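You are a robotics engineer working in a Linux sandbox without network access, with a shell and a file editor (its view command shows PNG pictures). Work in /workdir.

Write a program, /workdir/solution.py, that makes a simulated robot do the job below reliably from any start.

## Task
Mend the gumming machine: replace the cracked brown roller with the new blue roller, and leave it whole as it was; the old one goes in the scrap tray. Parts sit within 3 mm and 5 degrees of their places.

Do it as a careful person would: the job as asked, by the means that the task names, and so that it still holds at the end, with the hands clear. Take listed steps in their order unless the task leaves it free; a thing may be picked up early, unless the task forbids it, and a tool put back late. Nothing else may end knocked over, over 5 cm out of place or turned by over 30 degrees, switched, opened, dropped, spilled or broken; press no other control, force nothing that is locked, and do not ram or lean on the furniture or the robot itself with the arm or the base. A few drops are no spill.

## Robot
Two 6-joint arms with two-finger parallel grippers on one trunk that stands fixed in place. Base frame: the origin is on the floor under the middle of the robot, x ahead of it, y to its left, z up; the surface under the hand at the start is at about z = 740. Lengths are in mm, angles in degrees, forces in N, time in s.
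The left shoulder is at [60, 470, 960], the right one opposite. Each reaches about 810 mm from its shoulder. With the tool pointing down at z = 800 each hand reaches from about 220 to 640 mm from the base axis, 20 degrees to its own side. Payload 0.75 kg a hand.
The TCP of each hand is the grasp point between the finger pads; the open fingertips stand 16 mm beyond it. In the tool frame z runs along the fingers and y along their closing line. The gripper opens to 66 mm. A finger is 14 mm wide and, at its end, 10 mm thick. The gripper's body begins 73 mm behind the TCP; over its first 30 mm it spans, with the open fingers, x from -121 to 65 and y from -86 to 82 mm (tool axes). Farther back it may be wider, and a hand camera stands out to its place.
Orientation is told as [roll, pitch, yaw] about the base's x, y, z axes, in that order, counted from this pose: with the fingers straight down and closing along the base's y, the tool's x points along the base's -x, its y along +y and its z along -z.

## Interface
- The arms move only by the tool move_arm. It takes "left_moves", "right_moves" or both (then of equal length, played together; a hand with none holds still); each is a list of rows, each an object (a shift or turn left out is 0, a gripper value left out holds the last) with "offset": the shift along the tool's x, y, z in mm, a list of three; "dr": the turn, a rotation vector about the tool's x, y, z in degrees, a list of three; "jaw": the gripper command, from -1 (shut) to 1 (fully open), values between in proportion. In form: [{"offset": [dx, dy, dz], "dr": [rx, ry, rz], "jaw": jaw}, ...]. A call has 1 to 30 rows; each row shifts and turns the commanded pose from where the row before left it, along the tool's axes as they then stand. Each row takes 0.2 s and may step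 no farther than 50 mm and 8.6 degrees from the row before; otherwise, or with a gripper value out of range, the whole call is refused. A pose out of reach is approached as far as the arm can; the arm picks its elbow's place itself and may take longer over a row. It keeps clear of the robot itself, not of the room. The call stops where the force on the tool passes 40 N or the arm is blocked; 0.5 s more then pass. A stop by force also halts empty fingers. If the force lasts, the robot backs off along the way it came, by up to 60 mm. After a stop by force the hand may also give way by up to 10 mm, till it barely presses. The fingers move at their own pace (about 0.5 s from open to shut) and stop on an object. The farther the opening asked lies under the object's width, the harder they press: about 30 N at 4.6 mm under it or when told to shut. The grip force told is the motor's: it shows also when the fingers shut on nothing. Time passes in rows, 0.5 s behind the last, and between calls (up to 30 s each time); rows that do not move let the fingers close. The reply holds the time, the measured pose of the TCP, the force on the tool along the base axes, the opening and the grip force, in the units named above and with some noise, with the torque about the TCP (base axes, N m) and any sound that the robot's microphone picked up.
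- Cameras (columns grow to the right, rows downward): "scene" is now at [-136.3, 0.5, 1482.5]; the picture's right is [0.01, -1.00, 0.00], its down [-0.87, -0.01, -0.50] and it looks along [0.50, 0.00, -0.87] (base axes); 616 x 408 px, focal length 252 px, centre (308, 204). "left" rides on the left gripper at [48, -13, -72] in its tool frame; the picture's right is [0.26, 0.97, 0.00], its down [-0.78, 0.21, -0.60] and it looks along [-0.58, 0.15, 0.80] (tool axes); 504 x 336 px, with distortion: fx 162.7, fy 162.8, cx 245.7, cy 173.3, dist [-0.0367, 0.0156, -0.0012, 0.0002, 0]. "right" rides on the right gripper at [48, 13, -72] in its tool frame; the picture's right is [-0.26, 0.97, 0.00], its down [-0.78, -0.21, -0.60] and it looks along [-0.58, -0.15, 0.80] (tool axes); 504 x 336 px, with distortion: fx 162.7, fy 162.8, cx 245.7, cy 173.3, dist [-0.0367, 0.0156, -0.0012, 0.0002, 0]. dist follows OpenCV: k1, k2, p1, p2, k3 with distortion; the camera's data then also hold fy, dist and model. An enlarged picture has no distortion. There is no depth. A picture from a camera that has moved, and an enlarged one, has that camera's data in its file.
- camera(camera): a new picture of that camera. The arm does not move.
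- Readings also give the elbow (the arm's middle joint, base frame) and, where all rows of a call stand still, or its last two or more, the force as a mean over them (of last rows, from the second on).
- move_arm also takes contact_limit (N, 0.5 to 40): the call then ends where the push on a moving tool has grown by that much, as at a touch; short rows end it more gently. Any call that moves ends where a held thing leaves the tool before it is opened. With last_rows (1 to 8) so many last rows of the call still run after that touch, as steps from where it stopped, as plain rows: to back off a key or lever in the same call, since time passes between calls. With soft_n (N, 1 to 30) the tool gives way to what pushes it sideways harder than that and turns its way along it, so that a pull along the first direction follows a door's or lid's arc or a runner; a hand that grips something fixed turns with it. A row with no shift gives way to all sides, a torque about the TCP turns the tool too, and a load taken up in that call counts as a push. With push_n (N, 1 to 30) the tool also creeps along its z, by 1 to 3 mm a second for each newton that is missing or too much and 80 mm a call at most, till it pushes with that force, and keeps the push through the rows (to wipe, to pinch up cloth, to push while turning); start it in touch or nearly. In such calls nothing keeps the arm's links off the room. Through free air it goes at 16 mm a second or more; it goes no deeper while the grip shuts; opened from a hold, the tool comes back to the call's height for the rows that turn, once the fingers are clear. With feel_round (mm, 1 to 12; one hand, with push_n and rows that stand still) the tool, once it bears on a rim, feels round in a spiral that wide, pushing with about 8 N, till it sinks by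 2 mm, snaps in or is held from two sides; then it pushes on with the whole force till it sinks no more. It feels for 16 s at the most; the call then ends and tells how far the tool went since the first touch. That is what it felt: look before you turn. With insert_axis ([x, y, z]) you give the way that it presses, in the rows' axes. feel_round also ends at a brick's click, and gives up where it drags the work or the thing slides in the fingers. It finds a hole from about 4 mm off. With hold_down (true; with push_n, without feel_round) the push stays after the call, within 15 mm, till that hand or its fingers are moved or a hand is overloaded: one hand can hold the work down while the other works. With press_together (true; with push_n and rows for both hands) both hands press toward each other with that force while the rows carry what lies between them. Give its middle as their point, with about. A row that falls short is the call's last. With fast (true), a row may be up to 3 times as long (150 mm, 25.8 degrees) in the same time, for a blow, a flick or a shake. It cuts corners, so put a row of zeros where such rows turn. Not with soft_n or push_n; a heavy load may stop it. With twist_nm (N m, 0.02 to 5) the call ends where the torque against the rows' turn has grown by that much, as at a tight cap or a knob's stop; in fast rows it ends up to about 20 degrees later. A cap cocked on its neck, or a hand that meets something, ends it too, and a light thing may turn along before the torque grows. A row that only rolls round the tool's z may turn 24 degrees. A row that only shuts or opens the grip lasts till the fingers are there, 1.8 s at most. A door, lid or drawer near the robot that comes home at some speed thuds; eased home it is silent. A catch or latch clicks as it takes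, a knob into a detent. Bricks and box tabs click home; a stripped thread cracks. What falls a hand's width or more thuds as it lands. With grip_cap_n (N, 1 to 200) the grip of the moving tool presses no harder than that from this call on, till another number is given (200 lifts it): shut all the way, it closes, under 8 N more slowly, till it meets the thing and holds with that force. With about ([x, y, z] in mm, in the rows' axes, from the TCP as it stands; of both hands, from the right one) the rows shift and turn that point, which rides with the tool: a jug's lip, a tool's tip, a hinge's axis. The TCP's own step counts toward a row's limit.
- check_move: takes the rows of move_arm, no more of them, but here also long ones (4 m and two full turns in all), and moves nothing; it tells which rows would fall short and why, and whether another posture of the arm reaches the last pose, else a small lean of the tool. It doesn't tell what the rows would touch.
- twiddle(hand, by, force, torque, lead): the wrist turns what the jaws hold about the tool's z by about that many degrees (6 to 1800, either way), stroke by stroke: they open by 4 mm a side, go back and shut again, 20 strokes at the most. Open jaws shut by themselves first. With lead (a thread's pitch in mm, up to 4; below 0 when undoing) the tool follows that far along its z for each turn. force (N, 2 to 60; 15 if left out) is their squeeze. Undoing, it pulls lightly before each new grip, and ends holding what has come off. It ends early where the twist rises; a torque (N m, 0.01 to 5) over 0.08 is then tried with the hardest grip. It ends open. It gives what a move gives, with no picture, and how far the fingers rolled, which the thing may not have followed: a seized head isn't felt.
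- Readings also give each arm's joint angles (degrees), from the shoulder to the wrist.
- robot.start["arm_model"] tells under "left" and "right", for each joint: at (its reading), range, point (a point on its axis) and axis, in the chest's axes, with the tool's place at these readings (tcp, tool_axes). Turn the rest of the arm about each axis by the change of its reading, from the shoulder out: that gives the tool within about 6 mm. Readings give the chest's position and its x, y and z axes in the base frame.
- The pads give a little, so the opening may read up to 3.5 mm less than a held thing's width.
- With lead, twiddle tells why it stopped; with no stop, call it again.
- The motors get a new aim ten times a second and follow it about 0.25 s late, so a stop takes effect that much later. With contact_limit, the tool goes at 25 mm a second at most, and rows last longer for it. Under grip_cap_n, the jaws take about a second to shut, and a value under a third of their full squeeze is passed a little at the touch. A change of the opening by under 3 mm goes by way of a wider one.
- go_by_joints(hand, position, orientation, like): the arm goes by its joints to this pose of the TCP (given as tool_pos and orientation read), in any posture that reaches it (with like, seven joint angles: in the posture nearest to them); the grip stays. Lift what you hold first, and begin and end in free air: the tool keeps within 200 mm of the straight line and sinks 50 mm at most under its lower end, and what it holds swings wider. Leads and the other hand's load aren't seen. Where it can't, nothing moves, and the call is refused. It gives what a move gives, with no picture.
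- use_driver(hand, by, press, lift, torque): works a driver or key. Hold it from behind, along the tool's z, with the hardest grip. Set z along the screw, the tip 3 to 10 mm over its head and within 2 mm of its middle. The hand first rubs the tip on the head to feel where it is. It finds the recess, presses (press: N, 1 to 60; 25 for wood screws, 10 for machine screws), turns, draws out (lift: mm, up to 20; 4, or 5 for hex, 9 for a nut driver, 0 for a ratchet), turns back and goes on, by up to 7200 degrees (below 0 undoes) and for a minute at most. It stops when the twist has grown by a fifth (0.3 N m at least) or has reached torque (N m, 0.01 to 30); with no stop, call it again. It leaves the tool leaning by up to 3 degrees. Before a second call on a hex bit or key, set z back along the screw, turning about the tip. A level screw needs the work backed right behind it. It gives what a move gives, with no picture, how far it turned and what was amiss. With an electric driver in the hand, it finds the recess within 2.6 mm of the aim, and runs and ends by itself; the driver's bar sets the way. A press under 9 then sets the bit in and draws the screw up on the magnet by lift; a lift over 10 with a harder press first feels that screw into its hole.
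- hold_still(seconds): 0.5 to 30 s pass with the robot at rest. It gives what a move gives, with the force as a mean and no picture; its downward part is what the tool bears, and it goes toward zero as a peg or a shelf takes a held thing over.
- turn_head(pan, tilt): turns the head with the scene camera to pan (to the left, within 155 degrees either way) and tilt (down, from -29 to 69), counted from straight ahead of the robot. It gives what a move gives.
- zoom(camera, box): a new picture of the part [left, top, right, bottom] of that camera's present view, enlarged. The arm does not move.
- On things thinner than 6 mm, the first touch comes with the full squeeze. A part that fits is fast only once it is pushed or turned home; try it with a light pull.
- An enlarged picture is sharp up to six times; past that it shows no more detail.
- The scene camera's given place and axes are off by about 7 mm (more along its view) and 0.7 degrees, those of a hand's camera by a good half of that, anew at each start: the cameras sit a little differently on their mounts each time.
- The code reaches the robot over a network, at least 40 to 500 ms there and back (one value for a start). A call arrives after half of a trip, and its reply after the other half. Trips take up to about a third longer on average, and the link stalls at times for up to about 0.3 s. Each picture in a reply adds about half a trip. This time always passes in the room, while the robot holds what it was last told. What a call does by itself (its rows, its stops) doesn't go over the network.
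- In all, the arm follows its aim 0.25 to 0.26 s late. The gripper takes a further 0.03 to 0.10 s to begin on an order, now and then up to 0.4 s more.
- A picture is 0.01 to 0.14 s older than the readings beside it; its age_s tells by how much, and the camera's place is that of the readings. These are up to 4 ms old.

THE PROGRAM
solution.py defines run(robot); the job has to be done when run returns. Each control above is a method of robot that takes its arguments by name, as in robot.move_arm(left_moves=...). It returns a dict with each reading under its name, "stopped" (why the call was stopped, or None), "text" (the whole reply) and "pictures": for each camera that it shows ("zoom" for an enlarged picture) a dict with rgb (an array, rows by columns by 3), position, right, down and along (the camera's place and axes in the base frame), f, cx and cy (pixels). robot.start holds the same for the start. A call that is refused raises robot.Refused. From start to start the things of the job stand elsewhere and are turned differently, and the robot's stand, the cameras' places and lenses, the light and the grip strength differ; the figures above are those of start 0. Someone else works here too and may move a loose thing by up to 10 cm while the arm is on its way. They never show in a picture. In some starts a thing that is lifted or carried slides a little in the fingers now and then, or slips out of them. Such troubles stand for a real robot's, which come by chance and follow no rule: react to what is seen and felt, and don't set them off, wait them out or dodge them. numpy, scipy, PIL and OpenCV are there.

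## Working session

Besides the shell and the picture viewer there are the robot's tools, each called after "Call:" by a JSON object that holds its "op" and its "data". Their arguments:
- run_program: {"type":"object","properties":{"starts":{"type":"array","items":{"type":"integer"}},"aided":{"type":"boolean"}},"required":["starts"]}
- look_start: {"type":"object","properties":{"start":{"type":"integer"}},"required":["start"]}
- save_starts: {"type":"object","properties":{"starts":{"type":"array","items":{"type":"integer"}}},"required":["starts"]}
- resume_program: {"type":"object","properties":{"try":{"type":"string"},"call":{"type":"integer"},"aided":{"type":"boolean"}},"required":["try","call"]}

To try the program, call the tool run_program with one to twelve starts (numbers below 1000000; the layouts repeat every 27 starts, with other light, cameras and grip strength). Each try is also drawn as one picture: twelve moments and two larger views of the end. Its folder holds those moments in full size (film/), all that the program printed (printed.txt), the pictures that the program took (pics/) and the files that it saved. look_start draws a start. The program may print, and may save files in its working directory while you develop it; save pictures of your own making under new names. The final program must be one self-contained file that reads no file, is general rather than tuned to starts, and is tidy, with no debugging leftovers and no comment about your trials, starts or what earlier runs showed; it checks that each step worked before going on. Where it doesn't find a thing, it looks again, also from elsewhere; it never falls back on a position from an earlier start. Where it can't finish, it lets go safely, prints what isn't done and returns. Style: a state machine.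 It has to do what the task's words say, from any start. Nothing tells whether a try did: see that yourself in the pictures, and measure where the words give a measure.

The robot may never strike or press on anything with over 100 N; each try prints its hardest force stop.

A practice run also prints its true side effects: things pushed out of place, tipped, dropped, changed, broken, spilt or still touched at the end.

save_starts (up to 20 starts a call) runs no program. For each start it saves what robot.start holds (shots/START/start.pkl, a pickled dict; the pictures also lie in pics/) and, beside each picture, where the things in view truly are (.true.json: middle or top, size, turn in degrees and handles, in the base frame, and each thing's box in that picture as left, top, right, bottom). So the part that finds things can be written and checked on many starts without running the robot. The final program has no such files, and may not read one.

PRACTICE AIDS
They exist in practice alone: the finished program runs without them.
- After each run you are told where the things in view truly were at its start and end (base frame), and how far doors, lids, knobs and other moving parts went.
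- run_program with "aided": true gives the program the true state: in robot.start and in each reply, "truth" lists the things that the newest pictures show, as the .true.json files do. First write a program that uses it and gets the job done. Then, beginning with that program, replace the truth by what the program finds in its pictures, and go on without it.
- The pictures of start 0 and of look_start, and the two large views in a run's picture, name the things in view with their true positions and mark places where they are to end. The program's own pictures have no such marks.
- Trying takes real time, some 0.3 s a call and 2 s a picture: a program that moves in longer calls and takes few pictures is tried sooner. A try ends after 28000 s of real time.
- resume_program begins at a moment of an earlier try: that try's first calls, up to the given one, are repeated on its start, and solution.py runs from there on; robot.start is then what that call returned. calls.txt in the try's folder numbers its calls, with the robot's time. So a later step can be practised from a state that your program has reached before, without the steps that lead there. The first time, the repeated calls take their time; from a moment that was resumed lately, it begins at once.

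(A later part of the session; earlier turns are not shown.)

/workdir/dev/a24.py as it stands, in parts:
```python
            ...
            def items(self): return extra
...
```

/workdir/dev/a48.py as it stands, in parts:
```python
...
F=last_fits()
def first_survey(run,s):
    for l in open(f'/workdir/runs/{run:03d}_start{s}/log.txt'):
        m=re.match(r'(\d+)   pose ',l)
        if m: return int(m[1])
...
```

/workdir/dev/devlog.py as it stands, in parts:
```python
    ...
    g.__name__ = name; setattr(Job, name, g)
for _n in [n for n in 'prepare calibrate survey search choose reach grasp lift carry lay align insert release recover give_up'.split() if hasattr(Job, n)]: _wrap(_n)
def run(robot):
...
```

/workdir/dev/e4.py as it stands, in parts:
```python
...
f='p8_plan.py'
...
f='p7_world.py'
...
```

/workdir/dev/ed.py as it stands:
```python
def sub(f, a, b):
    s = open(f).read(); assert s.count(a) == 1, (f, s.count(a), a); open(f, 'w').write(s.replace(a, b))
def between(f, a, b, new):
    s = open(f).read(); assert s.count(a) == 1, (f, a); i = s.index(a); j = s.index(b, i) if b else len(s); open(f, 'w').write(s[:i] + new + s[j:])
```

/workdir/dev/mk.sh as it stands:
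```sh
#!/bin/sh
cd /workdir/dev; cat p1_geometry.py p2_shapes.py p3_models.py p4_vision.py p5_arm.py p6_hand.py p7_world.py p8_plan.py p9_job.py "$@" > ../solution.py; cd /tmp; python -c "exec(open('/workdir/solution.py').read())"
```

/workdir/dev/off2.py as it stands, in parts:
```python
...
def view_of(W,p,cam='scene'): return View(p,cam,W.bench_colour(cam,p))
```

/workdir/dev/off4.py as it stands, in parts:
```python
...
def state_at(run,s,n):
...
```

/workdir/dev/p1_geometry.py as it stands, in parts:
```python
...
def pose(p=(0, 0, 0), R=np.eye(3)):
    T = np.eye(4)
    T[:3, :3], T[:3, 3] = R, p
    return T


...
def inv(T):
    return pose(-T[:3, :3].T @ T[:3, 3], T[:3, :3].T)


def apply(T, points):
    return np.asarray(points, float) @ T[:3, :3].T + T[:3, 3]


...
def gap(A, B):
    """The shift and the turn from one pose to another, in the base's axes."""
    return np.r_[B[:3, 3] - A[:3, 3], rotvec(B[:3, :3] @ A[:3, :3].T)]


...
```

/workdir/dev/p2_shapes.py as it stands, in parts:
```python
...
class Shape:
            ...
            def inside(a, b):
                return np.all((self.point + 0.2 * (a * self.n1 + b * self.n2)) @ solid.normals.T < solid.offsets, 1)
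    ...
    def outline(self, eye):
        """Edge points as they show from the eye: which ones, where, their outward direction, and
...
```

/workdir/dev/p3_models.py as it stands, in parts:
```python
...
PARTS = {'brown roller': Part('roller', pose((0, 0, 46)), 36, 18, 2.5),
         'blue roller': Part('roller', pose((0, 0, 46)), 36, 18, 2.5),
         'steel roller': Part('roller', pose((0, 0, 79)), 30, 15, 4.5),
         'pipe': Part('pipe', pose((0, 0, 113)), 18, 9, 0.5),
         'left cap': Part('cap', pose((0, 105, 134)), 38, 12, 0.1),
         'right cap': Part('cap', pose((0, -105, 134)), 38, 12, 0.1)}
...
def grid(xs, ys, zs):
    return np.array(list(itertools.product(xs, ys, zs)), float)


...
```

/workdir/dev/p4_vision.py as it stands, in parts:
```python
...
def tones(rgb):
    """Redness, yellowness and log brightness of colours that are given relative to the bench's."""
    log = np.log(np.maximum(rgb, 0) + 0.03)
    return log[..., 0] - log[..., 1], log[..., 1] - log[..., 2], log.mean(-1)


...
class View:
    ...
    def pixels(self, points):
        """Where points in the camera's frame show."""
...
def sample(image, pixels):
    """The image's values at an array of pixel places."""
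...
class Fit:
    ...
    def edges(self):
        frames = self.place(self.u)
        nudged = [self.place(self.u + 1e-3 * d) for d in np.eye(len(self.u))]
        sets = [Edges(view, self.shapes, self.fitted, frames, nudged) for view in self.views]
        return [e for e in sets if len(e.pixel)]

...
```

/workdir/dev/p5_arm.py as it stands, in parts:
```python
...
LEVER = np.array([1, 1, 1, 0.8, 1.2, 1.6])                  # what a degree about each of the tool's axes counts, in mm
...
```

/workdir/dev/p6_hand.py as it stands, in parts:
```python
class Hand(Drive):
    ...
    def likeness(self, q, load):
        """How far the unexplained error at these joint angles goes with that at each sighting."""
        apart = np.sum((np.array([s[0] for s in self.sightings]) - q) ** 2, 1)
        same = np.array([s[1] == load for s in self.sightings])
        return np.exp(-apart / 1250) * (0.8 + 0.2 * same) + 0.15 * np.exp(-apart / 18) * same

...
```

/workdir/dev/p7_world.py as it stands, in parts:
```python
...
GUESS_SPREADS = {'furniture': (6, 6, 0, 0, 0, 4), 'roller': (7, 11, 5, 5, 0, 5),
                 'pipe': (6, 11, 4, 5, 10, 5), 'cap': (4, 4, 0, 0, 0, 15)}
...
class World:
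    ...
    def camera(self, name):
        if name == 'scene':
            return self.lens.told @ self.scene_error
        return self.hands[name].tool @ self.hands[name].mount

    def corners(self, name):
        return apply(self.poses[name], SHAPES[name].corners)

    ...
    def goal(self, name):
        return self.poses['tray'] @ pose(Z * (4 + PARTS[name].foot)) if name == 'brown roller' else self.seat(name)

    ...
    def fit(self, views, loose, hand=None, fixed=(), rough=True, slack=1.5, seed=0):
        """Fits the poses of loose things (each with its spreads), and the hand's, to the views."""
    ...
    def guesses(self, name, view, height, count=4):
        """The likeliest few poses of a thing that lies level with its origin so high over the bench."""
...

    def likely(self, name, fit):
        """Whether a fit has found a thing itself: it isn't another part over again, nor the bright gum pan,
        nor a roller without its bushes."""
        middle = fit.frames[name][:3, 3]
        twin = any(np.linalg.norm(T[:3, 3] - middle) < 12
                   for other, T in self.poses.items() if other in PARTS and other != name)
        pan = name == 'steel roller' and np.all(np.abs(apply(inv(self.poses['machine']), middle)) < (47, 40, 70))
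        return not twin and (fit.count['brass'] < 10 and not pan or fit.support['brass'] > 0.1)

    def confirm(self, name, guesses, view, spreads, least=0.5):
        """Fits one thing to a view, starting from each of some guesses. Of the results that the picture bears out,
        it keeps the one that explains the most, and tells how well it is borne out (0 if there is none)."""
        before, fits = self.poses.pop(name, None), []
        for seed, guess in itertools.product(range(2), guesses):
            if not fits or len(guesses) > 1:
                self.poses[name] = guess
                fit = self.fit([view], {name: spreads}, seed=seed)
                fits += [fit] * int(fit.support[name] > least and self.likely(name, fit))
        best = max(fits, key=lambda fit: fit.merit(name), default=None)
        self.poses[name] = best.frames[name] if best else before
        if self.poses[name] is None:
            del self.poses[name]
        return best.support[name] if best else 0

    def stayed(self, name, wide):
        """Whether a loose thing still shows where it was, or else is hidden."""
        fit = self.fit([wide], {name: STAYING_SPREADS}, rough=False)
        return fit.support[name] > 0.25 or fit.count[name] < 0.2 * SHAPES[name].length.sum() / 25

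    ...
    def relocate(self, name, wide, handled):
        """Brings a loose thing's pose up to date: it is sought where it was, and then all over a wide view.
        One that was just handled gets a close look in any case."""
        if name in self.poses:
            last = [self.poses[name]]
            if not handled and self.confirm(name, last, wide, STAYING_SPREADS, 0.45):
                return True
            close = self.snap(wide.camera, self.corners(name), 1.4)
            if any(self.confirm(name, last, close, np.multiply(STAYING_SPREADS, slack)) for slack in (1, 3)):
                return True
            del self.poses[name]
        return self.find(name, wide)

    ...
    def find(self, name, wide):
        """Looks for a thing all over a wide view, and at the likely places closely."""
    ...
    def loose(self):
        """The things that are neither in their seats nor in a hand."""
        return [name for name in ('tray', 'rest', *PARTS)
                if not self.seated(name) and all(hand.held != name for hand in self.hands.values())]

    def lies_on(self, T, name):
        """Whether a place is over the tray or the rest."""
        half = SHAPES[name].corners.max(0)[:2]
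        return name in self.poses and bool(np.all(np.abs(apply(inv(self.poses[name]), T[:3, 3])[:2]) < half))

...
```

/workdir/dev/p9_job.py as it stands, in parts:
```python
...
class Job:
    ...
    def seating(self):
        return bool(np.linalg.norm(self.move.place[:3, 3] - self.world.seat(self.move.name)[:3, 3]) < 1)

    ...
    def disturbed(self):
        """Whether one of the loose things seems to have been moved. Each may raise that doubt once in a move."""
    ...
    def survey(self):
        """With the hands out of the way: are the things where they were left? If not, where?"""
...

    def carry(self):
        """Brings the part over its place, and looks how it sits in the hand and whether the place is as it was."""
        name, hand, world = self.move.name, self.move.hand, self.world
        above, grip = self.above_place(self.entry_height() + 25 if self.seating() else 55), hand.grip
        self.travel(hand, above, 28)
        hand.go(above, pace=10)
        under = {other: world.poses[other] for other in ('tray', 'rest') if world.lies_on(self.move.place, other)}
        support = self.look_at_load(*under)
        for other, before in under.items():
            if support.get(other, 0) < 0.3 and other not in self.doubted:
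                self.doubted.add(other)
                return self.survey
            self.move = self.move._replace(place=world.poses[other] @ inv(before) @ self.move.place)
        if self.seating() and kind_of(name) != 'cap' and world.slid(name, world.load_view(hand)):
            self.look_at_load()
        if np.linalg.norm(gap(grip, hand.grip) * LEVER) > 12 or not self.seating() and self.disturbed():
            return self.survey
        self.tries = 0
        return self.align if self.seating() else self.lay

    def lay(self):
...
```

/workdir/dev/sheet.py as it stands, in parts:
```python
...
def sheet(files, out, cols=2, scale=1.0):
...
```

View /workdir/pics/sheet.png

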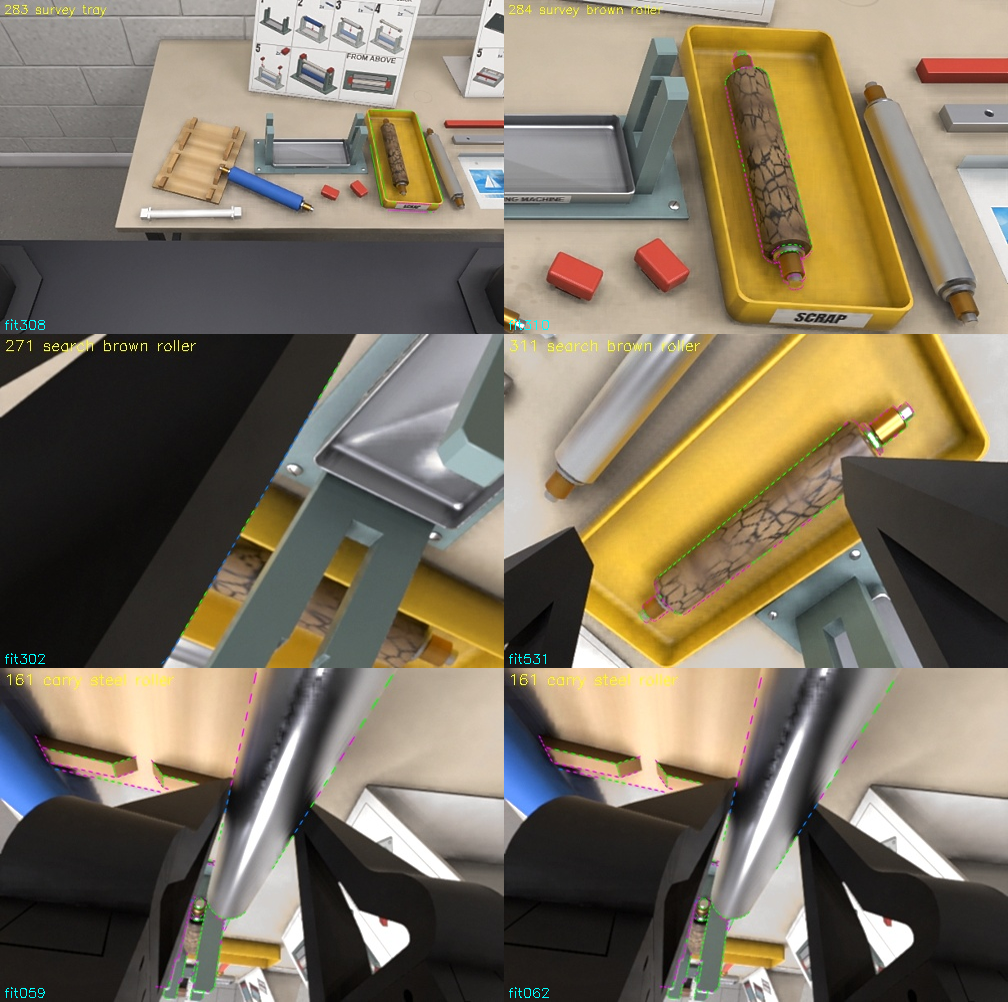

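```bash
cd /workdir/dev; cat p4_vision.py; python - <<'E'
import cv2,numpy as np
a=cv2.imread('/workdir/runs/027_start123/fit310.jpg'); print(a.shape)
h,w=a.shape[:2]; a=a[:, int(w*.33):int(w*.8)]
cv2.imwrite('/workdir/pics/sheet.png',cv2.resize(a,None,fx=1000/h,fy=1000/h,interpolation=cv2.INTER_CUBIC))
E
```

```text
# ---------------------------------------------------------------- pictures

def ramp(value, zero, one):
    return np.clip((value - zero) / (one - zero), 0, 1)


def tones(rgb):
    """Redness, yellowness and log brightness of colours that are given relative to the bench's."""
    log = np.log(np.maximum(rgb, 0) + 0.03)
    return log[..., 0] - log[..., 1], log[..., 1] - log[..., 2], log.mean(-1)


def likeness(material, rgb):
    """How well colours (relative to the bench's) suit a material, from 0 to 1."""
    red, yellow, light = tones(rgb)
    lit = ramp(light, -1.7, -1.35)
    if material == 'red':
        return ramp(red, 0.35, 0.7) * ramp(yellow, 0.6, 0.4)
    if material == 'blue':
        return ramp(red, -0.2, -0.4) * ramp(yellow, -0.3, -0.5) * ramp(light, -2.2, -1.9)
    if material == 'green':
        return ramp(red, -0.085, -0.16) * ramp(yellow, -0.42, -0.3) * lit
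    if material == 'yellow':
        return ramp(yellow, 0.5, 0.9) * ramp(light, -1.3, -1.0)
    if material == 'brass':
        return ramp(yellow, 0.2, 0.5) * ramp(red, 0.7, 0.5)
    if material == 'wood':
        return ramp(yellow, 0.08, 0.18) * ramp(yellow, 0.7, 0.5) * ramp(red, 0.5, 0.35) * lit
    if material == 'brown':
        return ramp(red + yellow, 0.0, 0.2) * ramp(light, -0.35, -0.6) * ramp(red, 0.7, 0.5) * ramp(yellow, 0.9, 0.7)
    if material == 'black':
        return ramp(light, -0.95, -1.3) * ramp(np.hypot(red + 0.05, yellow + 0.1), 0.3, 0.18)
    pale = ramp(np.hypot(red + 0.04, yellow + 0.06), 0.3, 0.15)
    if material == 'white':
        return pale * ramp(red + yellow, 0.02, -0.13) * ramp(red, -0.19, -0.13) * ramp(light, -1.3, -0.9)
    return pale * lit


class View:
    """A picture with its lens, its colours taken relative to the bench's."""

    def __init__(self, picture, camera, bench):
        self.camera = camera
        rgb = picture['rgb'] / np.asarray(bench)
        blue = rgb[..., 2]
        white = ramp(rgb.min(2), 0.9, 1.0) * ramp(blue / rgb.max(2).clip(0.1), 0.85, 0.95)
        glare = (white * ramp(blue, 1.1, 1.25))[..., None]
        self.rgb = ((1 - glare) * rgb + glare * rgb[..., 2:] * (0.84, 0.9, 1)).astype(np.float32)
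        self.size = np.array(self.rgb.shape[1::-1])
        self.f = np.array([picture['f'], picture.get('fy', picture['f'])])
        self.centre = np.array([picture['cx'], picture['cy']]) - 0.5
        self.dist = picture.get('dist', np.zeros(5))
        u, _, vt = np.linalg.svd(np.c_[picture['right'], picture['down'], picture['along']])
        self.told = pose(picture['position'], u @ vt)

    def pixels(self, points):
        """Where points in the camera's frame show."""
        depth = np.maximum(points[..., 2], 1.0)
        x, y = points[..., 0] / depth, points[..., 1] / depth
        if np.any(self.dist):
            k1, k2, p1, p2 = self.dist[:4]
            r2 = np.minimum(x * x + y * y, 4.0)
            gain = 1 + k1 * r2 + k2 * r2 * r2
            x, y = x * gain + 2 * p1 * x * y + p2 * (r2 + 2 * x * x), y * gain + p1 * (r2 + 2 * y * y) + 2 * p2 * x * y
        return np.stack([x, y], -1) * self.f + self.centre

    def inside(self, pixels, margin=3):
        return np.all((pixels >= margin) & (pixels <= self.size - 1 - margin), -1)


def sample(image, pixels):
    """The image's values at an array of pixel places."""
    spots = pixels.reshape(-1, 2).astype(np.float32)
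    padded = np.zeros((-(-len(spots) // 1024) * 1024, 2), np.float32)
    padded[:len(spots)] = spots
    values = cv2.remap(image, padded.reshape(-1, 1024, 2), None, cv2.INTER_LINEAR, borderMode=cv2.BORDER_REPLICATE)
    return values.reshape(len(padded), -1)[:len(spots)].reshape(pixels.shape[:-1] + image.shape[2:])


# ---------------------------------------------------------------- fitting models to pictures

COLOURED = ('red', 'blue', 'green', 'yellow', 'brass', 'wood', 'brown', 'black')


class Edges:
    """The edge points of some shapes that a view should show, and how they move with a fit's unknowns."""

    def __init__(self, view, shapes, fitted, frames, nudged):
        self.view = view
        to_camera = inv(frames[view.camera])
        found = []
        for name in fitted:
            shape, T = shapes[name], to_camera @ frames[name]
            index, point, outward, rim = shape.outline(inv(T)[:3, 3])
            place = apply(T, point)
            keep = (place[:, 2] > 15) & view.inside(view.pixels(place))
            index, point, place = index[keep], point[keep], place[keep]
            rates = [(apply(inv(other[view.camera]) @ other[name], point) - place) / 1e-3 for other in nudged]
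            found.append((place, outward[keep] @ T[:3, :3].T, shape.tangent[index] @ T[:3, :3].T, rim[keep],
                          shape.material[index], shape.length[index], np.full(len(index), name, 'U16'),
                          np.stack(rates, -1)))
        place, outward, tangent, rim, material, length, owner, rate = map(np.concatenate, zip(*found))
        aside = outward * np.maximum(place[:, 2:] / view.f[0], 0.8)
        rays = np.vstack([place - aside, place + aside])
        reach, seen = np.full(len(rays), np.inf), np.full(len(rays), '', 'U8')
        for name, shape in shapes.items():
            T = inv(frames[name]) @ frames[view.camera]
            t, what = shape.hits(T[:3, 3], rays @ T[:3, :3].T)
            seen = np.where(t < reach, what, seen)
            reach = np.minimum(t, reach)
        ahead = ((1 - reach) * np.linalg.norm(rays, axis=1)).reshape(2, -1)
        within, beyond = seen.reshape(2, -1)
        keep = (within == material) & (ahead[0] < 7) & (ahead[1] < 3)
        keep &= ~(rim & (beyond == material) & (ahead[1] > -4))
        pixel = view.pixels(place)
        span = (view.pixels(place + 0.1 * tangent) - pixel) * 10 * length[:, None]
        keep &= np.linalg.norm(span, axis=1) > 0.7
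        normal = unit(span) @ [[0, 1], [-1, 0]]
        normal *= np.where(np.sum((view.pixels(place + 0.1 * outward) - pixel) * normal, 1) < 0, -1, 1)[:, None]
        self.place, self.rate, self.pixel = place[keep], rate[keep], pixel[keep]
        self.normal, self.span = normal[keep], span[keep]
        self.material, self.beyond, self.owner = material[keep], beyond[keep], owner[keep]
        self.weight = np.clip(np.linalg.norm(self.span, axis=1) / 6, 0.2, 1)
        self.contrasted = (self.material != self.beyond) & np.isin(self.material, (*COLOURED, 'white'))
        moved = view.pixels(self.place[:, None] + 1e-3 * self.rate.transpose(0, 2, 1)) - self.pixel[:, None]
        self.slope = np.einsum('nkc,nc->nk', moved, self.normal) / 1e-3

    def rough_scores(self, changes, blur):
        """For each change of the unknowns: how well coloured outlines meet the picture, blurred by so many pixels."""
        scores = np.zeros(len(changes))
        for material in set(self.material[self.contrasted]):
            index = np.flatnonzero(self.contrasted & (self.material == material))
            index = index[::-(-len(index) // 150)]
            share = self.weight[self.contrasted & (self.material == material)].sum() ** 0.5
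            pixel = self.view.pixels(self.place[index] + np.einsum('nck,pk->pnc', self.rate[index], changes))
            chance = cv2.GaussianBlur(likeness(material, self.view.rgb).astype(np.float32), (0, 0), blur * 0.6)
            aside = self.normal[index] * blur
            gain = (sample(chance, pixel - aside) - sample(chance, pixel + aside)) * self.view.inside(pixel, 0)
            scores += gain @ self.weight[index] * share / self.weight[index].sum()
        return scores

    def evidence(self, reach):
        """Offsets along each point's normal, in pixels, and how much like its edge the picture looks at each."""
        pitch = np.maximum(reach / 20, 0.5)[:, None]
        offsets = np.arange(-26, 27) * pitch
        line = self.pixel[:, None] + offsets[..., None] * self.normal[:, None]
        span = self.span * np.minimum(1, 12 / np.linalg.norm(self.span, axis=1, keepdims=True))
        colour = sum(sample(self.view.rgb, line + share * span[:, None]) for share in (-0.4, -0.2, 0, 0.2, 0.4)) / 5
        rise = ndimage.gaussian_filter1d(colour, 1.5, axis=1, order=1)
        level = ndimage.gaussian_filter1d(colour.mean(2), 4, axis=1) + 0.3
        contrast = np.linalg.norm(rise, axis=2) * 5 / level
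        inner, outer = np.roll(colour, 4, 1), np.roll(colour, -4, 1)
        suits = np.ones_like(contrast)
        for material in set(self.material):
            rows = self.material == material
            within = likeness(material, inner[rows])
            without = likeness(material, outer[rows])
            same = (self.beyond[rows] == material)[:, None]
            if material in COLOURED:
                suits[rows] = np.where(same, 0.5 * within * without, np.clip(1.5 * (within - without), 0, 1))
            elif material == 'white':
                suits[rows] = 0.4 * likeness('metal', inner[rows]) + 0.6 * np.clip(1.5 * (within - without), 0, 1)
            else:
                suits[rows] = 0.7 * within
            if material != 'black':
                suits[rows] *= 1 - 0.8 * likeness('black', outer[rows])
        for material in set(self.beyond) & set(COLOURED):
            rows = (self.beyond == material) & (self.material != material)
            suits[rows] *= 0.4 + 0.6 * likeness(material, outer[rows])
        valid = self.view.inside(line, 2) & (np.abs(offsets) <= np.maximum(reach, 2)[:, None])
        self.hidden = (self.material != 'black') & (likeness('black', inner[:, 26]) > 0.5)
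        return offsets, contrast * valid, contrast / (contrast + 0.12) * suits * valid

    def matches(self, reach):
        """The best edge near each point: its offset in pixels and its quality."""
        offsets, contrast, score = self.evidence(reach)
        left, right = np.roll(contrast, 1, 1), np.roll(contrast, -1, 1)
        peak = (contrast >= left) & (contrast > right) & (left > 0) & (right > 0)
        near = np.exp(-0.5 * (offsets / np.maximum(0.6 * reach, 1.5)[:, None]) ** 2)
        best = np.argmax(score * peak * near, 1)
        at = np.arange(len(best)), best
        shift = 0.5 * (left[at] - right[at]) / np.minimum(left[at] - 2 * contrast[at] + right[at], -1e-9)
        return offsets[at] + np.clip(shift, -0.5, 0.5) * (offsets[:, 1] - offsets[:, 0]), (score * peak)[at]


class Fit:
    """Fits unknowns x (each with a prior spread about 0) so that the shapes meet the views.
    place(x) gives the pose of each shape and each camera by name; shapes that aren't fitted only hide others.
    For each shape and each material, count tells how much edge should show, and support which share of it does."""

    def __init__(self, views, shapes, fitted, place, spread, rough=True, seed=0):
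        self.views, self.shapes, self.fitted = views, shapes, fitted
        self.spread = np.asarray(spread, float)
        self.place = lambda u: place(u * self.spread)
        self.u = np.zeros(len(self.spread))
        self.random = np.random.default_rng(seed)
        scatter = np.eye(len(self.u))
        if rough:
            scatter = self.search_colours(scatter)
        self.search_edges(scatter)
        self.refine()
        self.frames = self.place(self.u)
        borne_out = sum(self.support[name] * self.count[name] for name in fitted)
        self.score = borne_out / (sum(self.count[name] for name in fitted) + 2)

    def merit(self, name):
        """How much of the views a shape explains, less what it claims in vain."""
        return self.count[name] * (self.support[name] - 0.3)

    def edges(self):
        frames = self.place(self.u)
        nudged = [self.place(self.u + 1e-3 * d) for d in np.eye(len(self.u))]
        sets = [Edges(view, self.shapes, self.fitted, frames, nudged) for view in self.views]
        return [e for e in sets if len(e.pixel)]

    def anneal(self, score, scatter, mean, count=400):
        """One round of a random search: the mean and scatter of the best changes tried."""
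        tried = mean + self.random.standard_normal((count, len(self.u))) @ scatter.T
        tried[0] = mean
        value = score(tried)
        value -= 0.01 * np.ptp(value) * np.sum((self.u + tried) ** 2, 1) / np.sqrt(len(self.u))
        best = tried[np.argsort(-value)[:count // 12]]
        centre = np.average(best, 0, np.linspace(1, 0.1, len(best)))
        return centre, np.linalg.cholesky(0.65 * np.cov(best.T).reshape(len(mean), -1) + 0.35 * scatter @ scatter.T)

    def search_colours(self, scatter):
        """Finds the unknowns roughly, by the colours. Returns the scatter that is left."""
        scatter = scatter * 1.3
        for _ in range(3):
            sets, mean = self.edges(), np.zeros(len(self.u))
            for _ in range(4):
                blurs = [np.clip(0.6 * np.median(np.linalg.norm(e.slope @ scatter, axis=1)), 1.5, 14) for e in sets]
                mean, scatter = self.anneal(
                    lambda tried: sum((e.rough_scores(tried, b) for e, b in zip(sets, blurs)), np.zeros(len(tried))),
                    scatter, mean)
            self.u = self.u + mean
        return np.linalg.cholesky(2 * scatter @ scatter.T + 0.01 * np.eye(len(self.u)))

    def search_edges(self, scatter):
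        """Finds the unknowns more closely, by the edges within that scatter."""
        sets, mean = self.edges(), np.zeros(len(self.u))
        if not sets:
            return
        slope, weight = np.vstack([e.slope for e in sets]), np.concatenate([e.weight for e in sets])
        reach = np.clip(3 * np.linalg.norm(slope @ scatter, axis=1), 4, 40)
        parts = np.split(reach, np.cumsum([len(e.pixel) for e in sets])[:-1])
        offsets, _, table = map(np.vstack, zip(*[e.evidence(r) for e, r in zip(sets, parts)]))
        pitch, rows = offsets[:, 1] - offsets[:, 0], np.arange(len(table))
        for blur in (4, 4, 3, 3, 2, 2, 1.5, 1.5, 1, 1, 1, 1):
            soft = ndimage.gaussian_filter1d(table, blur, axis=1, mode='constant')

            def score(tried):
                return soft[rows, np.clip(np.rint(tried @ slope.T / pitch).astype(int) + 26, 0, 52)] @ weight
            mean, scatter = self.anneal(score, scatter, mean)
        self.u = self.u + mean

    def refine(self):
        """Fits the nearest edges by robust least squares, and counts how many of them are met."""
        self.information = np.eye(len(self.u))
        self.support, self.count = defaultdict(float), defaultdict(float)
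        for width in (8, 5, 3.5):
            sets = self.edges()
            if not sets:
                return
            offset, quality = map(np.concatenate, zip(*[e.matches(np.full(len(e.pixel), width)) for e in sets]))
            slope, weight = np.vstack([e.slope for e in sets]), np.concatenate([e.weight for e in sets])
            noise = np.concatenate([np.hypot(0.6, 0.25 * e.view.f[0] / e.place[:, 2]) for e in sets])
            change = np.zeros(len(self.u))
            for scale in (width / 2, width / 3, 1.2, 1, 1):
                miss = (offset - slope @ change) / noise
                trust = weight * quality / (1 + (miss / scale) ** 2) ** 2 / noise ** 2 / 2
                self.information = slope.T @ (slope * trust[:, None]) + np.eye(len(self.u))
                change = np.linalg.solve(self.information, slope.T @ (trust * offset) - self.u)
            self.u = self.u + change
        met = ramp(quality, 0.05, 0.3) * ramp(np.abs(offset - slope @ change) / noise, 3, 1.5)
        shown = weight * ~np.concatenate([e.hidden for e in sets])
        for labels in (np.concatenate([e.owner for e in sets]), np.concatenate([e.material for e in sets])):
            for label in set(labels):
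                self.count[label] = float(shown[labels == label].sum())
                self.support[label] = float((met * shown)[labels == label].sum() / (self.count[label] + 2))
(408, 616, 3)
```

View /workdir/pics/sheet.png

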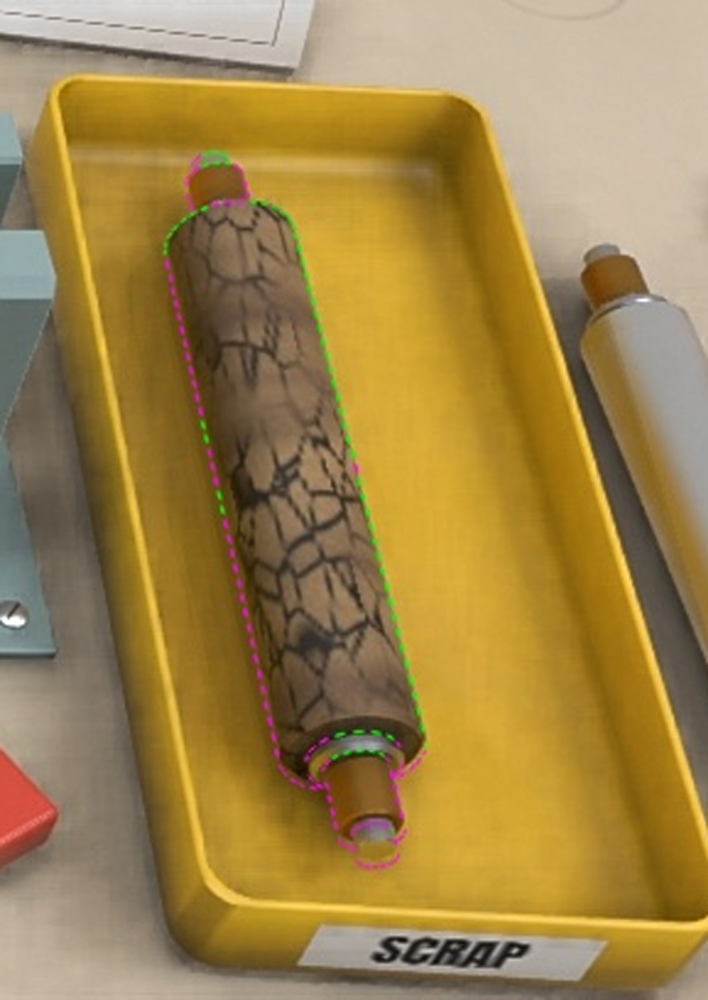

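```bash
cd /workdir/dev; cat > a74.py <<'E'
exec(open('a48.py').read().split("if __name__")[0])
for s in (113,123,126,137,138,139,140,141,142,143,144,145):
    n=first_survey(27,s); D,W=state_at(27,s,n)
    Z_=[x for x in D['log'][:n] if x[0] in('zoom','camera')]; closes=[view_of(W,D['pic'](k)) for k in range(D['k'],len(Z_))]
    pts=W.corners('tray'); ok=[v for v in closes if v.inside(v.pixels(apply(inv(W.camera('scene')),pts))).mean()>0.85]; v=max(ok,key=lambda v:v.f[0])
    out=[]
    for name in ('brown roller','steel roller'):
      sup=[]
      for x in (-40,-20,0,20,40):
        W.poses[name]=W.goal('brown roller')@pose(X*x); f=W.fit([v],{name:GUESS_SPREADS['roller']}); sup.append(f.support[name])
      out.append(np.array(sup).max().round(2)); del W.poses[name]
    print(s,out,flush=True)
E
python a74.py
```

```text
113 [np.float64(0.34), np.float64(0.33)]
123 [np.float64(0.3), np.float64(0.22)]
126 [np.float64(0.13), np.float64(0.29)]
137 [np.float64(0.34), np.float64(0.3)]
138 [np.float64(0.37), np.float64(0.35)]
139 [np.float64(0.36), np.float64(0.23)]
140 [np.float64(0.34), np.float64(0.31)]
141 [np.float64(0.25), np.float64(0.33)]
142 [np.float64(0.31), np.float64(0.25)]
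143 [np.float64(0.33), np.float64(0.37)]
144 [np.float64(0.06), np.float64(0.26)]
145 [np.float64(0.35), np.float64(0.26)]
```

```bash
cd /workdir/dev; cat > a74.py <<'E'
exec(open('a48.py').read().split("if __name__")[0])
import sys
def meas(W,f,name):
    v=f.views[0]; px=v.pixels(apply(inv(W.camera('scene'))@f.frames[name],grid([0],np.linspace(-80,80,17),[0]))); c=sample(v.rgb,px)
    return '%.2f b%.2f y%.2f %s'%(f.support[name],likeness('brown',c).mean(),np.median(tones(c)[1]),'in' if W.lies_on(f.frames[name],'tray') else 'out')
for run,s in ([(27,s) for s in (113,123,126,137,138,139,140,141,142,143,144,145)]+[(24,96),(26,124),(26,115),(24,67),(24,69),(25,115)])[int(sys.argv[1])::2]:
    n=first_survey(run,s); D,W=state_at(run,s,n); name='brown roller'
    Z_=[x for x in D['log'][:n] if x[0] in('zoom','camera')]; closes=[view_of(W,D['pic'](k)) for k in range(D['k'],len(Z_))]
    pts=W.corners('tray'); ok=[v for v in closes if v.inside(v.pixels(apply(inv(W.camera('scene')),pts))).mean()>0.85]; v=max(ok,key=lambda v:v.f[0])
    fs=[]
    for x in (-40,-20,0,20,40):
        W.poses[name]=W.goal('brown roller')@pose(X*x); fs.append(W.fit([v],{name:GUESS_SPREADS['roller']}))
    fs.sort(key=lambda f:-f.support[name]); out=[meas(W,f,name) for f in fs[:2]]
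    st=0
    for l in open(f'/workdir/runs/{run:03d}_start{s}/log.txt'):
        if "RELEASE ('brown" in l: st=1
        m=st and re.match(r'(\d+)   fit \[.*?\] brown roller',l)
        if m: n2=int(m[1]); break
    k=len([x for x in D['log'][:n2] if x[0] in('zoom','camera')])-1; v=view_of(W,D['pic'](k)); fs=[]
    for x in (-20,0,20):
        W.poses[name]=W.goal('brown roller')@pose(X*x); fs.append(W.fit([v],{name:(6,6,0,0,0,4)}))
    print(s,'empty',out,'real',meas(W,max(fs,key=lambda f:f.support[name]),name),flush=True)
E
python a74.py 0 > /tmp/o0 & python a74.py 1 > /tmp/o1; wait; cat /tmp/o0 /tmp/o1
```

```text
113 empty ['0.34 b0.01 y0.99 in', '0.04 b0.00 y1.35 in'] real 0.56 b0.50 y0.14 in
126 empty ['0.13 b0.01 y0.93 in', '0.05 b0.00 y1.36 in'] real 0.63 b0.55 y0.16 in
138 empty ['0.37 b0.01 y0.97 in', '0.07 b0.00 y1.63 in'] real 0.48 b0.55 y0.16 in
140 empty ['0.34 b0.02 y0.91 in', '0.06 b0.00 y1.45 in'] real 0.59 b0.44 y0.14 in
142 empty ['0.31 b0.02 y0.98 in', '0.05 b0.00 y1.56 in'] real 0.60 b0.58 y0.11 in
144 empty ['0.06 b0.00 y1.30 in', '0.02 b0.00 y1.04 in'] real 0.57 b0.54 y0.13 in
96 empty ['0.31 b0.00 y0.89 in', '0.06 b0.00 y1.56 in'] real 0.44 b0.78 y0.15 in
115 empty ['0.25 b0.01 y0.97 in', '0.02 b0.00 y1.10 in'] real 0.43 b0.89 y0.17 in
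69 empty ['0.32 b0.02 y0.94 in', '0.04 b0.00 y1.17 in'] real 0.46 b0.74 y0.14 in
123 empty ['0.30 b0.00 y0.96 in', '0.06 b0.00 y1.63 in'] real 0.41 b0.61 y0.15 in
137 empty ['0.34 b0.01 y0.87 in', '0.06 b0.00 y1.57 in'] real 0.60 b0.63 y0.13 in
139 empty ['0.36 b0.00 y0.99 in', '0.04 b0.00 y1.22 in'] real 0.54 b0.48 y0.13 in
141 empty ['0.25 b0.00 y0.96 in', '0.07 b0.00 y1.50 in'] real 0.66 b0.63 y0.15 in
143 empty ['0.33 b0.03 y0.87 in', '0.33 b0.02 y0.87 in'] real 0.64 b0.52 y0.10 in
145 empty ['0.35 b0.02 y0.97 in', '0.06 b0.00 y1.51 in'] real 0.58 b0.55 y0.16 in
124 empty ['0.36 b0.01 y0.99 in', '0.05 b0.00 y1.50 in'] real 0.46 b0.60 y0.13 in
67 empty ['0.37 b0.01 y0.98 in', '0.06 b0.00 y1.53 in'] real 0.44 b0.68 y0.12 in
115 empty ['0.26 b0.01 y0.97 in', '0.02 b0.00 y1.10 in'] real 0.47 b0.77 y0.14 in
```

```bash
cd /workdir/dev; python - <<'E'
from ed import sub, between
between('p7_world.py','    def likely(self','    def confirm(','''    def likely(self, name, fit, least):
        """Whether a fit has found a thing itself, with more than the share `least` of its outline.
        It mustn't be another part over again, nor the bright gum pan, nor a roller without its bushes."""
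        T, view = fit.frames[name], fit.views[0]
        twin = any(np.linalg.norm((T - other)[:3, 3]) < 12
                   for part, other in self.poses.items() if part in PARTS and part != name)
        if twin or fit.count[name] < 10:
            return False
        if name == 'brown roller' and self.lies_on(T, 'tray'):      # The tray tints its outline, but not its middle.
            axis = view.pixels(apply(inv(self.camera(view.camera)) @ T, grid([0], np.arange(-80, 81, 10), [0])))
            if likeness('brown', sample(view.rgb, axis)).mean() > 0.25:
                return fit.support[name] > 0.3
        pan = name == 'steel roller' and np.all(np.abs((inv(self.poses['machine']) @ T)[:3, 3]) < (47, 40, 70))
        return fit.support[name] > least and (fit.count['brass'] < 10 and not pan or fit.support['brass'] > 0.1)

''')
sub('p7_world.py','int(fit.support[name] > least and self.likely(name, fit))','int(self.likely(name, fit, least))')
sub('p9_job.py','''                self.doubted.add(other)
                return self.survey
''','''                self.doubted.add(other)
                return self.recheck
''')
sub('p9_job.py','''        if np.linalg.norm(gap(grip, hand.grip) * LEVER) > 12 or not self.seating() and self.disturbed():
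            return self.survey
        self.tries = 0
        return self.align if self.seating() else self.lay
''','''        if np.linalg.norm(gap(grip, hand.grip) * LEVER) > 12:
            return self.survey
        self.tries = 0
        return self.align if self.seating() else self.recheck if self.disturbed() else self.lay

    def recheck(self):
        """A survey with the part in the hand. If all has stayed where it was, the move goes on."""
        world, before = self.world, dict(self.world.poses)
        state = self.survey()
        moved = any(np.linalg.norm(gap(before[name], world.poses[name]) * LEVER) > 5 for name in world.loose()
                    if name in before)
        return state if moved else self.carry
''')
sub('devlog.py',"lift carry lay","lift carry recheck lay")
E
./mk.sh; python lint.py; python - <<'E'
s=open('/workdir/dev/p9_job.py').read(); i=s.index('    def carry'); print(s[i:i+2200])
E
```

```text
no docstring: ['place']
    def carry(self):
        """Brings the part over its place, and looks how it sits in the hand and whether the place is as it was."""
        name, hand, world = self.move.name, self.move.hand, self.world
        above, grip = self.above_place(self.entry_height() + 25 if self.seating() else 55), hand.grip
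        self.travel(hand, above, 28)
        hand.go(above, pace=10)
        under = {other: world.poses[other] for other in ('tray', 'rest') if world.lies_on(self.move.place, other)}
        support = self.look_at_load(*under)
        for other, before in under.items():
            if support.get(other, 0) < 0.3 and other not in self.doubted:
                self.doubted.add(other)
                return self.recheck
            self.move = self.move._replace(place=world.poses[other] @ inv(before) @ self.move.place)
        if self.seating() and kind_of(name) != 'cap' and world.slid(name, world.load_view(hand)):
            self.look_at_load()
        if np.linalg.norm(gap(grip, hand.grip) * LEVER) > 12:
            return self.survey
        self.tries = 0
        return self.align if self.seating() else self.recheck if self.disturbed() else self.lay

    def recheck(self):
        """A survey with the part in the hand. If all has stayed where it was, the move goes on."""
        world, before = self.world, dict(self.world.poses)
        state = self.survey()
        moved = any(np.linalg.norm(gap(before[name], world.poses[name]) * LEVER) > 5 for name in world.loose()
                    if name in before)
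        return state if moved else self.carry

    def lay(self):
        """Sets the part down by feel. A place where it meets something too early counts as taken."""
        name, hand = self.move.name, self.move.hand
        hand.go(self.above_place(20), pace=10)
        hand.settle(hand.as_read(self.above_place(20)), 2, 3)
        if hand.creep(self.above_place(6), 4) and hand.creep(self.above_place(-15), PARTS[name].weight + 1.5, 3):
            raise Setback(f'nothing bears the {name}')
        if hand.tool[2, 3] > self.above_place(8)[2, 3]:
            self.world.avoid(self.move.place)
            raise Setback(f'something is in the way of the {na
```

```bash
cd /workdir/dev; python - <<'E'
import glob,re,numpy as np
from collections import Counter
c=Counter(); n=0
for d in sorted(glob.glob('/workdir/runs/0[12][0-9]_start*')):
    try: L=open(d+'/log.txt').read().split('\n')
    except: continue
    n+=1; last={}; handled=None
    for l in L:
        m=re.match(r"\d+ (GRASP|LIFT) \('([a-z ]+)'",l)
        if m: last.pop(m[2],None); handled=m[2]
        m=re.match(r'(\d+)   pose ([a-z ]+) \[(.*?)\] (\S+)',l)
        if m:
            p=np.array(m[3].split(),float)
            if m[2] in last and last[m[2]][2]<60 and np.linalg.norm(p-last[m[2]])>15: c[m[2]]+=1; print(d[-12:],m[1],m[2],(p-last[m[2]]).round(),end=' ; ')
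            last[m[2]]=p
print(n,c)
E
cat > a75.py <<'E'
exec(open('a48.py').read().split("if __name__")[0])
for s in (137,141,144):
  n=first_survey(27,s); D,W=state_at(27,s,n); Z_=[x for x in D['log'][:n] if x[0] in('zoom','camera')]; closes=[view_of(W,D['pic'](k)) for k in range(D['k'],len(Z_))]
  def snap(cam,pts,margin=1.25):
        ok=[v for v in closes if v.inside(v.pixels(apply(inv(W.camera('scene')),pts))).mean()>0.85]
        return max(ok or closes[:1],key=lambda v:v.f[0])
  W.snap=snap
  for name in ('tray','rest'):
    T=W.poses[name]; out=[]
    for ax in (X,Y):
      for d in (15,30,50,75,100,-30,-75):
        W.poses[name]=T@pose(ax*d); st=W.stayed(name,D['wide']); s1=F[-1].support[name]; W.relocate(name,D['wide'],False)
        out.append('%s%d:%s%.2f>%.0f'%('xy'[int(ax[1])],d,'S' if st else '',s1,np.linalg.norm((W.poses[name]-T)[:3,3]) if name in W.poses else -1))
    W.poses[name]=T; print(s,name,' '.join(out),flush=True)
E
python a75.py
```

```text
/019_start13 559 right cap [-19. -98.   0.] ; s/019_start9 473 left cap [-59.  42.   0.] ; /020_start43 564 right cap [136. 355.   0.] ; /021_start41 417 pipe [ 0. 19. -0.] ; /022_start45 537 left cap [64. 54.  0.] ; /023_start60 417 pipe [73. 32. -0.] ; /023_start65 593 right cap [76. 12.  0.] ; /024_start69 503 right cap [98.  3.  0.] ; /024_start72 418 pipe [  8. -86.   0.] ; 025_start113 479 left cap [ 80. -11.   0.] ; 026_start113 556 right cap [ 98. -47.   7.] ; 124 Counter({'right cap': 5, 'left cap': 3, 'pipe': 3})
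137 tray x15:S0.28>0 x30:0.21>0 x50:0.14>0 x75:0.11>0 x100:0.08>0 x-30:0.22>0 x-75:0.16>0 y15:S0.64>16 y30:S0.46>30 y50:S0.44>0 y75:S0.39>0 y100:S0.34>0 y-30:S0.49>30 y-75:S0.35>0
137 rest x15:S0.41>0 x30:S0.39>0 x50:S0.39>0 x75:S0.49>75 x100:S0.28>0 x-30:S0.34>0 x-75:S0.28>0 y15:S0.33>0 y30:0.21>0 y50:0.14>0 y75:0.13>0 y100:0.17>0 y-30:0.20>0 y-75:0.12>0
141 tray x15:S0.30>0 x30:0.24>0 x50:0.23>0 x75:0.16>0 x100:0.07>0 x-30:S0.27>0 x-75:0.13>0 y15:S0.52>15 y30:S0.51>30 y50:S0.45>50 y75:S0.40>0 y100:S0.34>0 y-30:S0.46>30 y-75:S0.38>0
141 rest x15:S0.47>14 x30:S0.46>30 x50:S0.40>0 x75:S0.41>0 x100:S0.30>0 x-30:S0.43>0 x-75:S0.38>0 y15:S0.39>1 y30:0.19>0 y50:0.16>0 y75:0.14>0 y100:0.17>0 y-30:S0.25>0 y-75:0.14>0
144 tray x15:0.21>0 x30:0.19>0 x50:0.20>0 x75:0.16>0 x100:0.08>0 x-30:0.22>0 x-75:0.12>0 y15:S0.50>15 y30:S0.48>30 y50:S0.45>50 y75:S0.39>0 y100:S0.33>0 y-30:S0.50>30 y-75:S0.36>0
144 rest x15:S0.44>0 x30:S0.43>0 x50:S0.36>0 x75:S0.40>75 x100:S0.26>0 x-30:S0.37>0 x-75:S0.34>76 y15:0.23>1 y30:0.18>0 y50:0.15>0 y75:0.14>0 y100:0.18>0 y-30:0.17>0 y-75:0.09>0
```

```bash
cd /workdir/dev; python - <<'E'
from ed import sub
sub('p7_world.py','''            last = [self.poses[name]]
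            if not handled''','''            last = [self.poses[name]]
            if name not in PARTS:       # The tray and the rest look much the same when shifted along their edges.
                last += [T for T in self.guesses(name, wide, 0, 1) if np.linalg.norm((T - last[0])[:3, 3]) > 10]
            if not handled''')
E
sed -i 's/for s in (137,141,144)/for s in (137,141,144,138,139,145)[int(sys.argv[1])::2]/' a75.py; time (python a75.py 0 > /tmp/o0 & python a75.py 1 > /tmp/o1; wait); cat /tmp/o0 /tmp/o1
```

```text
137 tray x15:S0.28>8 x30:0.21>8 x50:0.14>8 x75:0.11>8 x100:0.08>8 x-30:0.22>8 x-75:0.16>8 y15:S0.64>16 y30:S0.46>8 y50:S0.44>8 y75:S0.39>8 y100:S0.34>8 y-30:S0.49>8 y-75:S0.35>8
137 rest x15:S0.41>0 x30:S0.39>0 x50:S0.39>0 x75:S0.49>0 x100:S0.28>0 x-30:S0.34>0 x-75:S0.28>0 y15:S0.33>0 y30:0.21>0 y50:0.14>0 y75:0.13>0 y100:0.17>0 y-30:0.20>0 y-75:0.12>0
144 tray x15:0.21>4 x30:0.19>4 x50:0.20>4 x75:0.16>4 x100:0.08>4 x-30:0.22>4 x-75:0.12>4 y15:S0.50>4 y30:S0.48>4 y50:S0.45>4 y75:S0.39>4 y100:S0.33>4 y-30:S0.50>4 y-75:S0.36>4
144 rest x15:S0.44>1 x30:S0.43>1 x50:S0.36>1 x75:S0.40>1 x100:S0.26>1 x-30:S0.37>1 x-75:S0.34>1 y15:0.23>1 y30:0.18>1 y50:0.15>1 y75:0.14>1 y100:0.18>1 y-30:0.17>1 y-75:0.09>1
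139 tray x15:S0.26>5 x30:0.22>5 x50:0.16>5 x75:0.12>5 x100:0.08>5 x-30:0.21>5 x-75:0.14>5 y15:S0.61>16 y30:S0.49>5 y50:S0.43>5 y75:S0.38>5 y100:S0.33>5 y-30:S0.47>5 y-75:S0.37>5
139 rest x15:S0.47>0 x30:S0.47>0 x50:S0.40>0 x75:S0.39>0 x100:S0.30>0 x-30:S0.45>0 x-75:S0.39>0 y15:S0.33>0 y30:0.18>0 y50:0.15>0 y75:0.12>0 y100:0.10>0 y-30:0.20>0 y-75:0.12>0
141 tray x15:S0.30>2 x30:0.24>2 x50:0.23>2 x75:0.16>2 x100:0.07>2 x-30:S0.27>2 x-75:0.13>2 y15:S0.52>2 y30:S0.51>2 y50:S0.45>2 y75:S0.40>2 y100:S0.34>2 y-30:S0.46>2 y-75:S0.38>2
141 rest x15:S0.47>0 x30:S0.46>0 x50:S0.40>0 x75:S0.41>0 x100:S0.30>0 x-30:S0.43>0 x-75:S0.38>0 y15:S0.39>0 y30:0.19>0 y50:0.16>0 y75:0.14>0 y100:0.17>0 y-30:S0.25>0 y-75:0.14>0
138 tray x15:0.25>11 x30:0.20>11 x50:0.15>11 x75:0.12>11 x100:0.06>11 x-30:0.21>11 x-75:0.16>11 y15:S0.70>14 y30:S0.60>11 y50:S0.55>11 y75:S0.50>11 y100:S0.44>11 y-30:S0.60>11 y-75:S0.47>11
138 rest x15:S0.51>0 x30:S0.50>0 x50:S0.44>0 x75:S0.42>0 x100:S0.32>0 x-30:S0.47>0 x-75:S0.39>0 y15:S0.39>0 y30:0.20>0 y50:0.17>0 y75:0.13>0 y100:0.11>0 y-30:0.20>0 y-75:0.14>0
145 tray x15:0.23>1 x30:0.18>4 x50:0.12>4 x75:0.11>4 x100:0.06>4 x-30:0.19>4 x-75:0.12>4 y15:S0.58>15 y30:S0.48>30 y50:S0.43>4 y75:S0.37>4 y100:S0.33>4 y-30:S0.48>30 y-75:S0.37>4
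145 rest x15:S0.48>1 x30:S0.45>1 x50:S0.38>1 x75:S0.42>1 x100:S0.28>1 x-30:S0.39>1 x-75:S0.42>1 y15:S0.32>1 y30:0.25>1 y50:0.10>1 y75:0.08>1 y100:0.17>1 y-30:0.14>1 y-75:0.10>1
real	5m53.496s
user	7m8.568s
sys	3m23.101s
```

```bash
cd /workdir/dev; python - <<'E'
from ed import sub
sub('p7_world.py','''            if name not in PARTS:       # The tray and the rest look much the same when shifted along their edges.
                last += [T for T in self.guesses(name, wide, 0, 1) if np.linalg.norm((T - last[0])[:3, 3]) > 10]
''','''            if name not in PARTS:       # The tray's and the rest's edges look much the same when shifted lengthwise.
                astray = [T for T in self.guesses(name, wide, 0, 1) if np.linalg.norm((T - last[0])[:3, 3]) > 14]
                if astray and self.find(name, wide):
                    return True
''')
E
export OMP_NUM_THREADS=1 OPENBLAS_NUM_THREADS=1; sed -i 's/for s in (137,141,144,138,139,145)/for s in (137,138)/; s/for d in (15,30,50,75,100,-30,-75)/for d in (0,15,30,75,-50)/' a75.py; time (python a75.py 0 > /tmp/o0 & python a75.py 1 > /tmp/o1; wait); cat /tmp/o0 /tmp/o1; ./mk.sh devlog.py
```

```text
137 tray x0:S0.76>0 x15:S0.28>0 x30:0.21>0 x75:0.11>0 x-50:0.21>0 y0:S0.76>0 y15:S0.64>16 y30:S0.46>0 y75:S0.39>0 y-50:S0.40>0
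137 rest x0:S0.71>0 x15:S0.41>0 x30:S0.39>0 x75:S0.49>0 x-50:S0.30>0 y0:S0.71>0 y15:S0.33>0 y30:0.21>0 y75:0.13>0 y-50:0.15>0
138 tray x0:S0.86>0 x15:0.25>2 x30:0.20>0 x75:0.12>0 x-50:0.17>0 y0:S0.86>0 y15:S0.70>14 y30:S0.60>0 y75:S0.50>0 y-50:S0.54>0
138 rest x0:S0.83>0 x15:S0.51>0 x30:S0.50>0 x75:S0.42>0 x-50:S0.41>0 y0:S0.83>0 y15:S0.39>0 y30:0.20>0 y75:0.13>0 y-50:0.17>0
real	1m2.513s
user	1m17.696s
sys	0m32.904s
```

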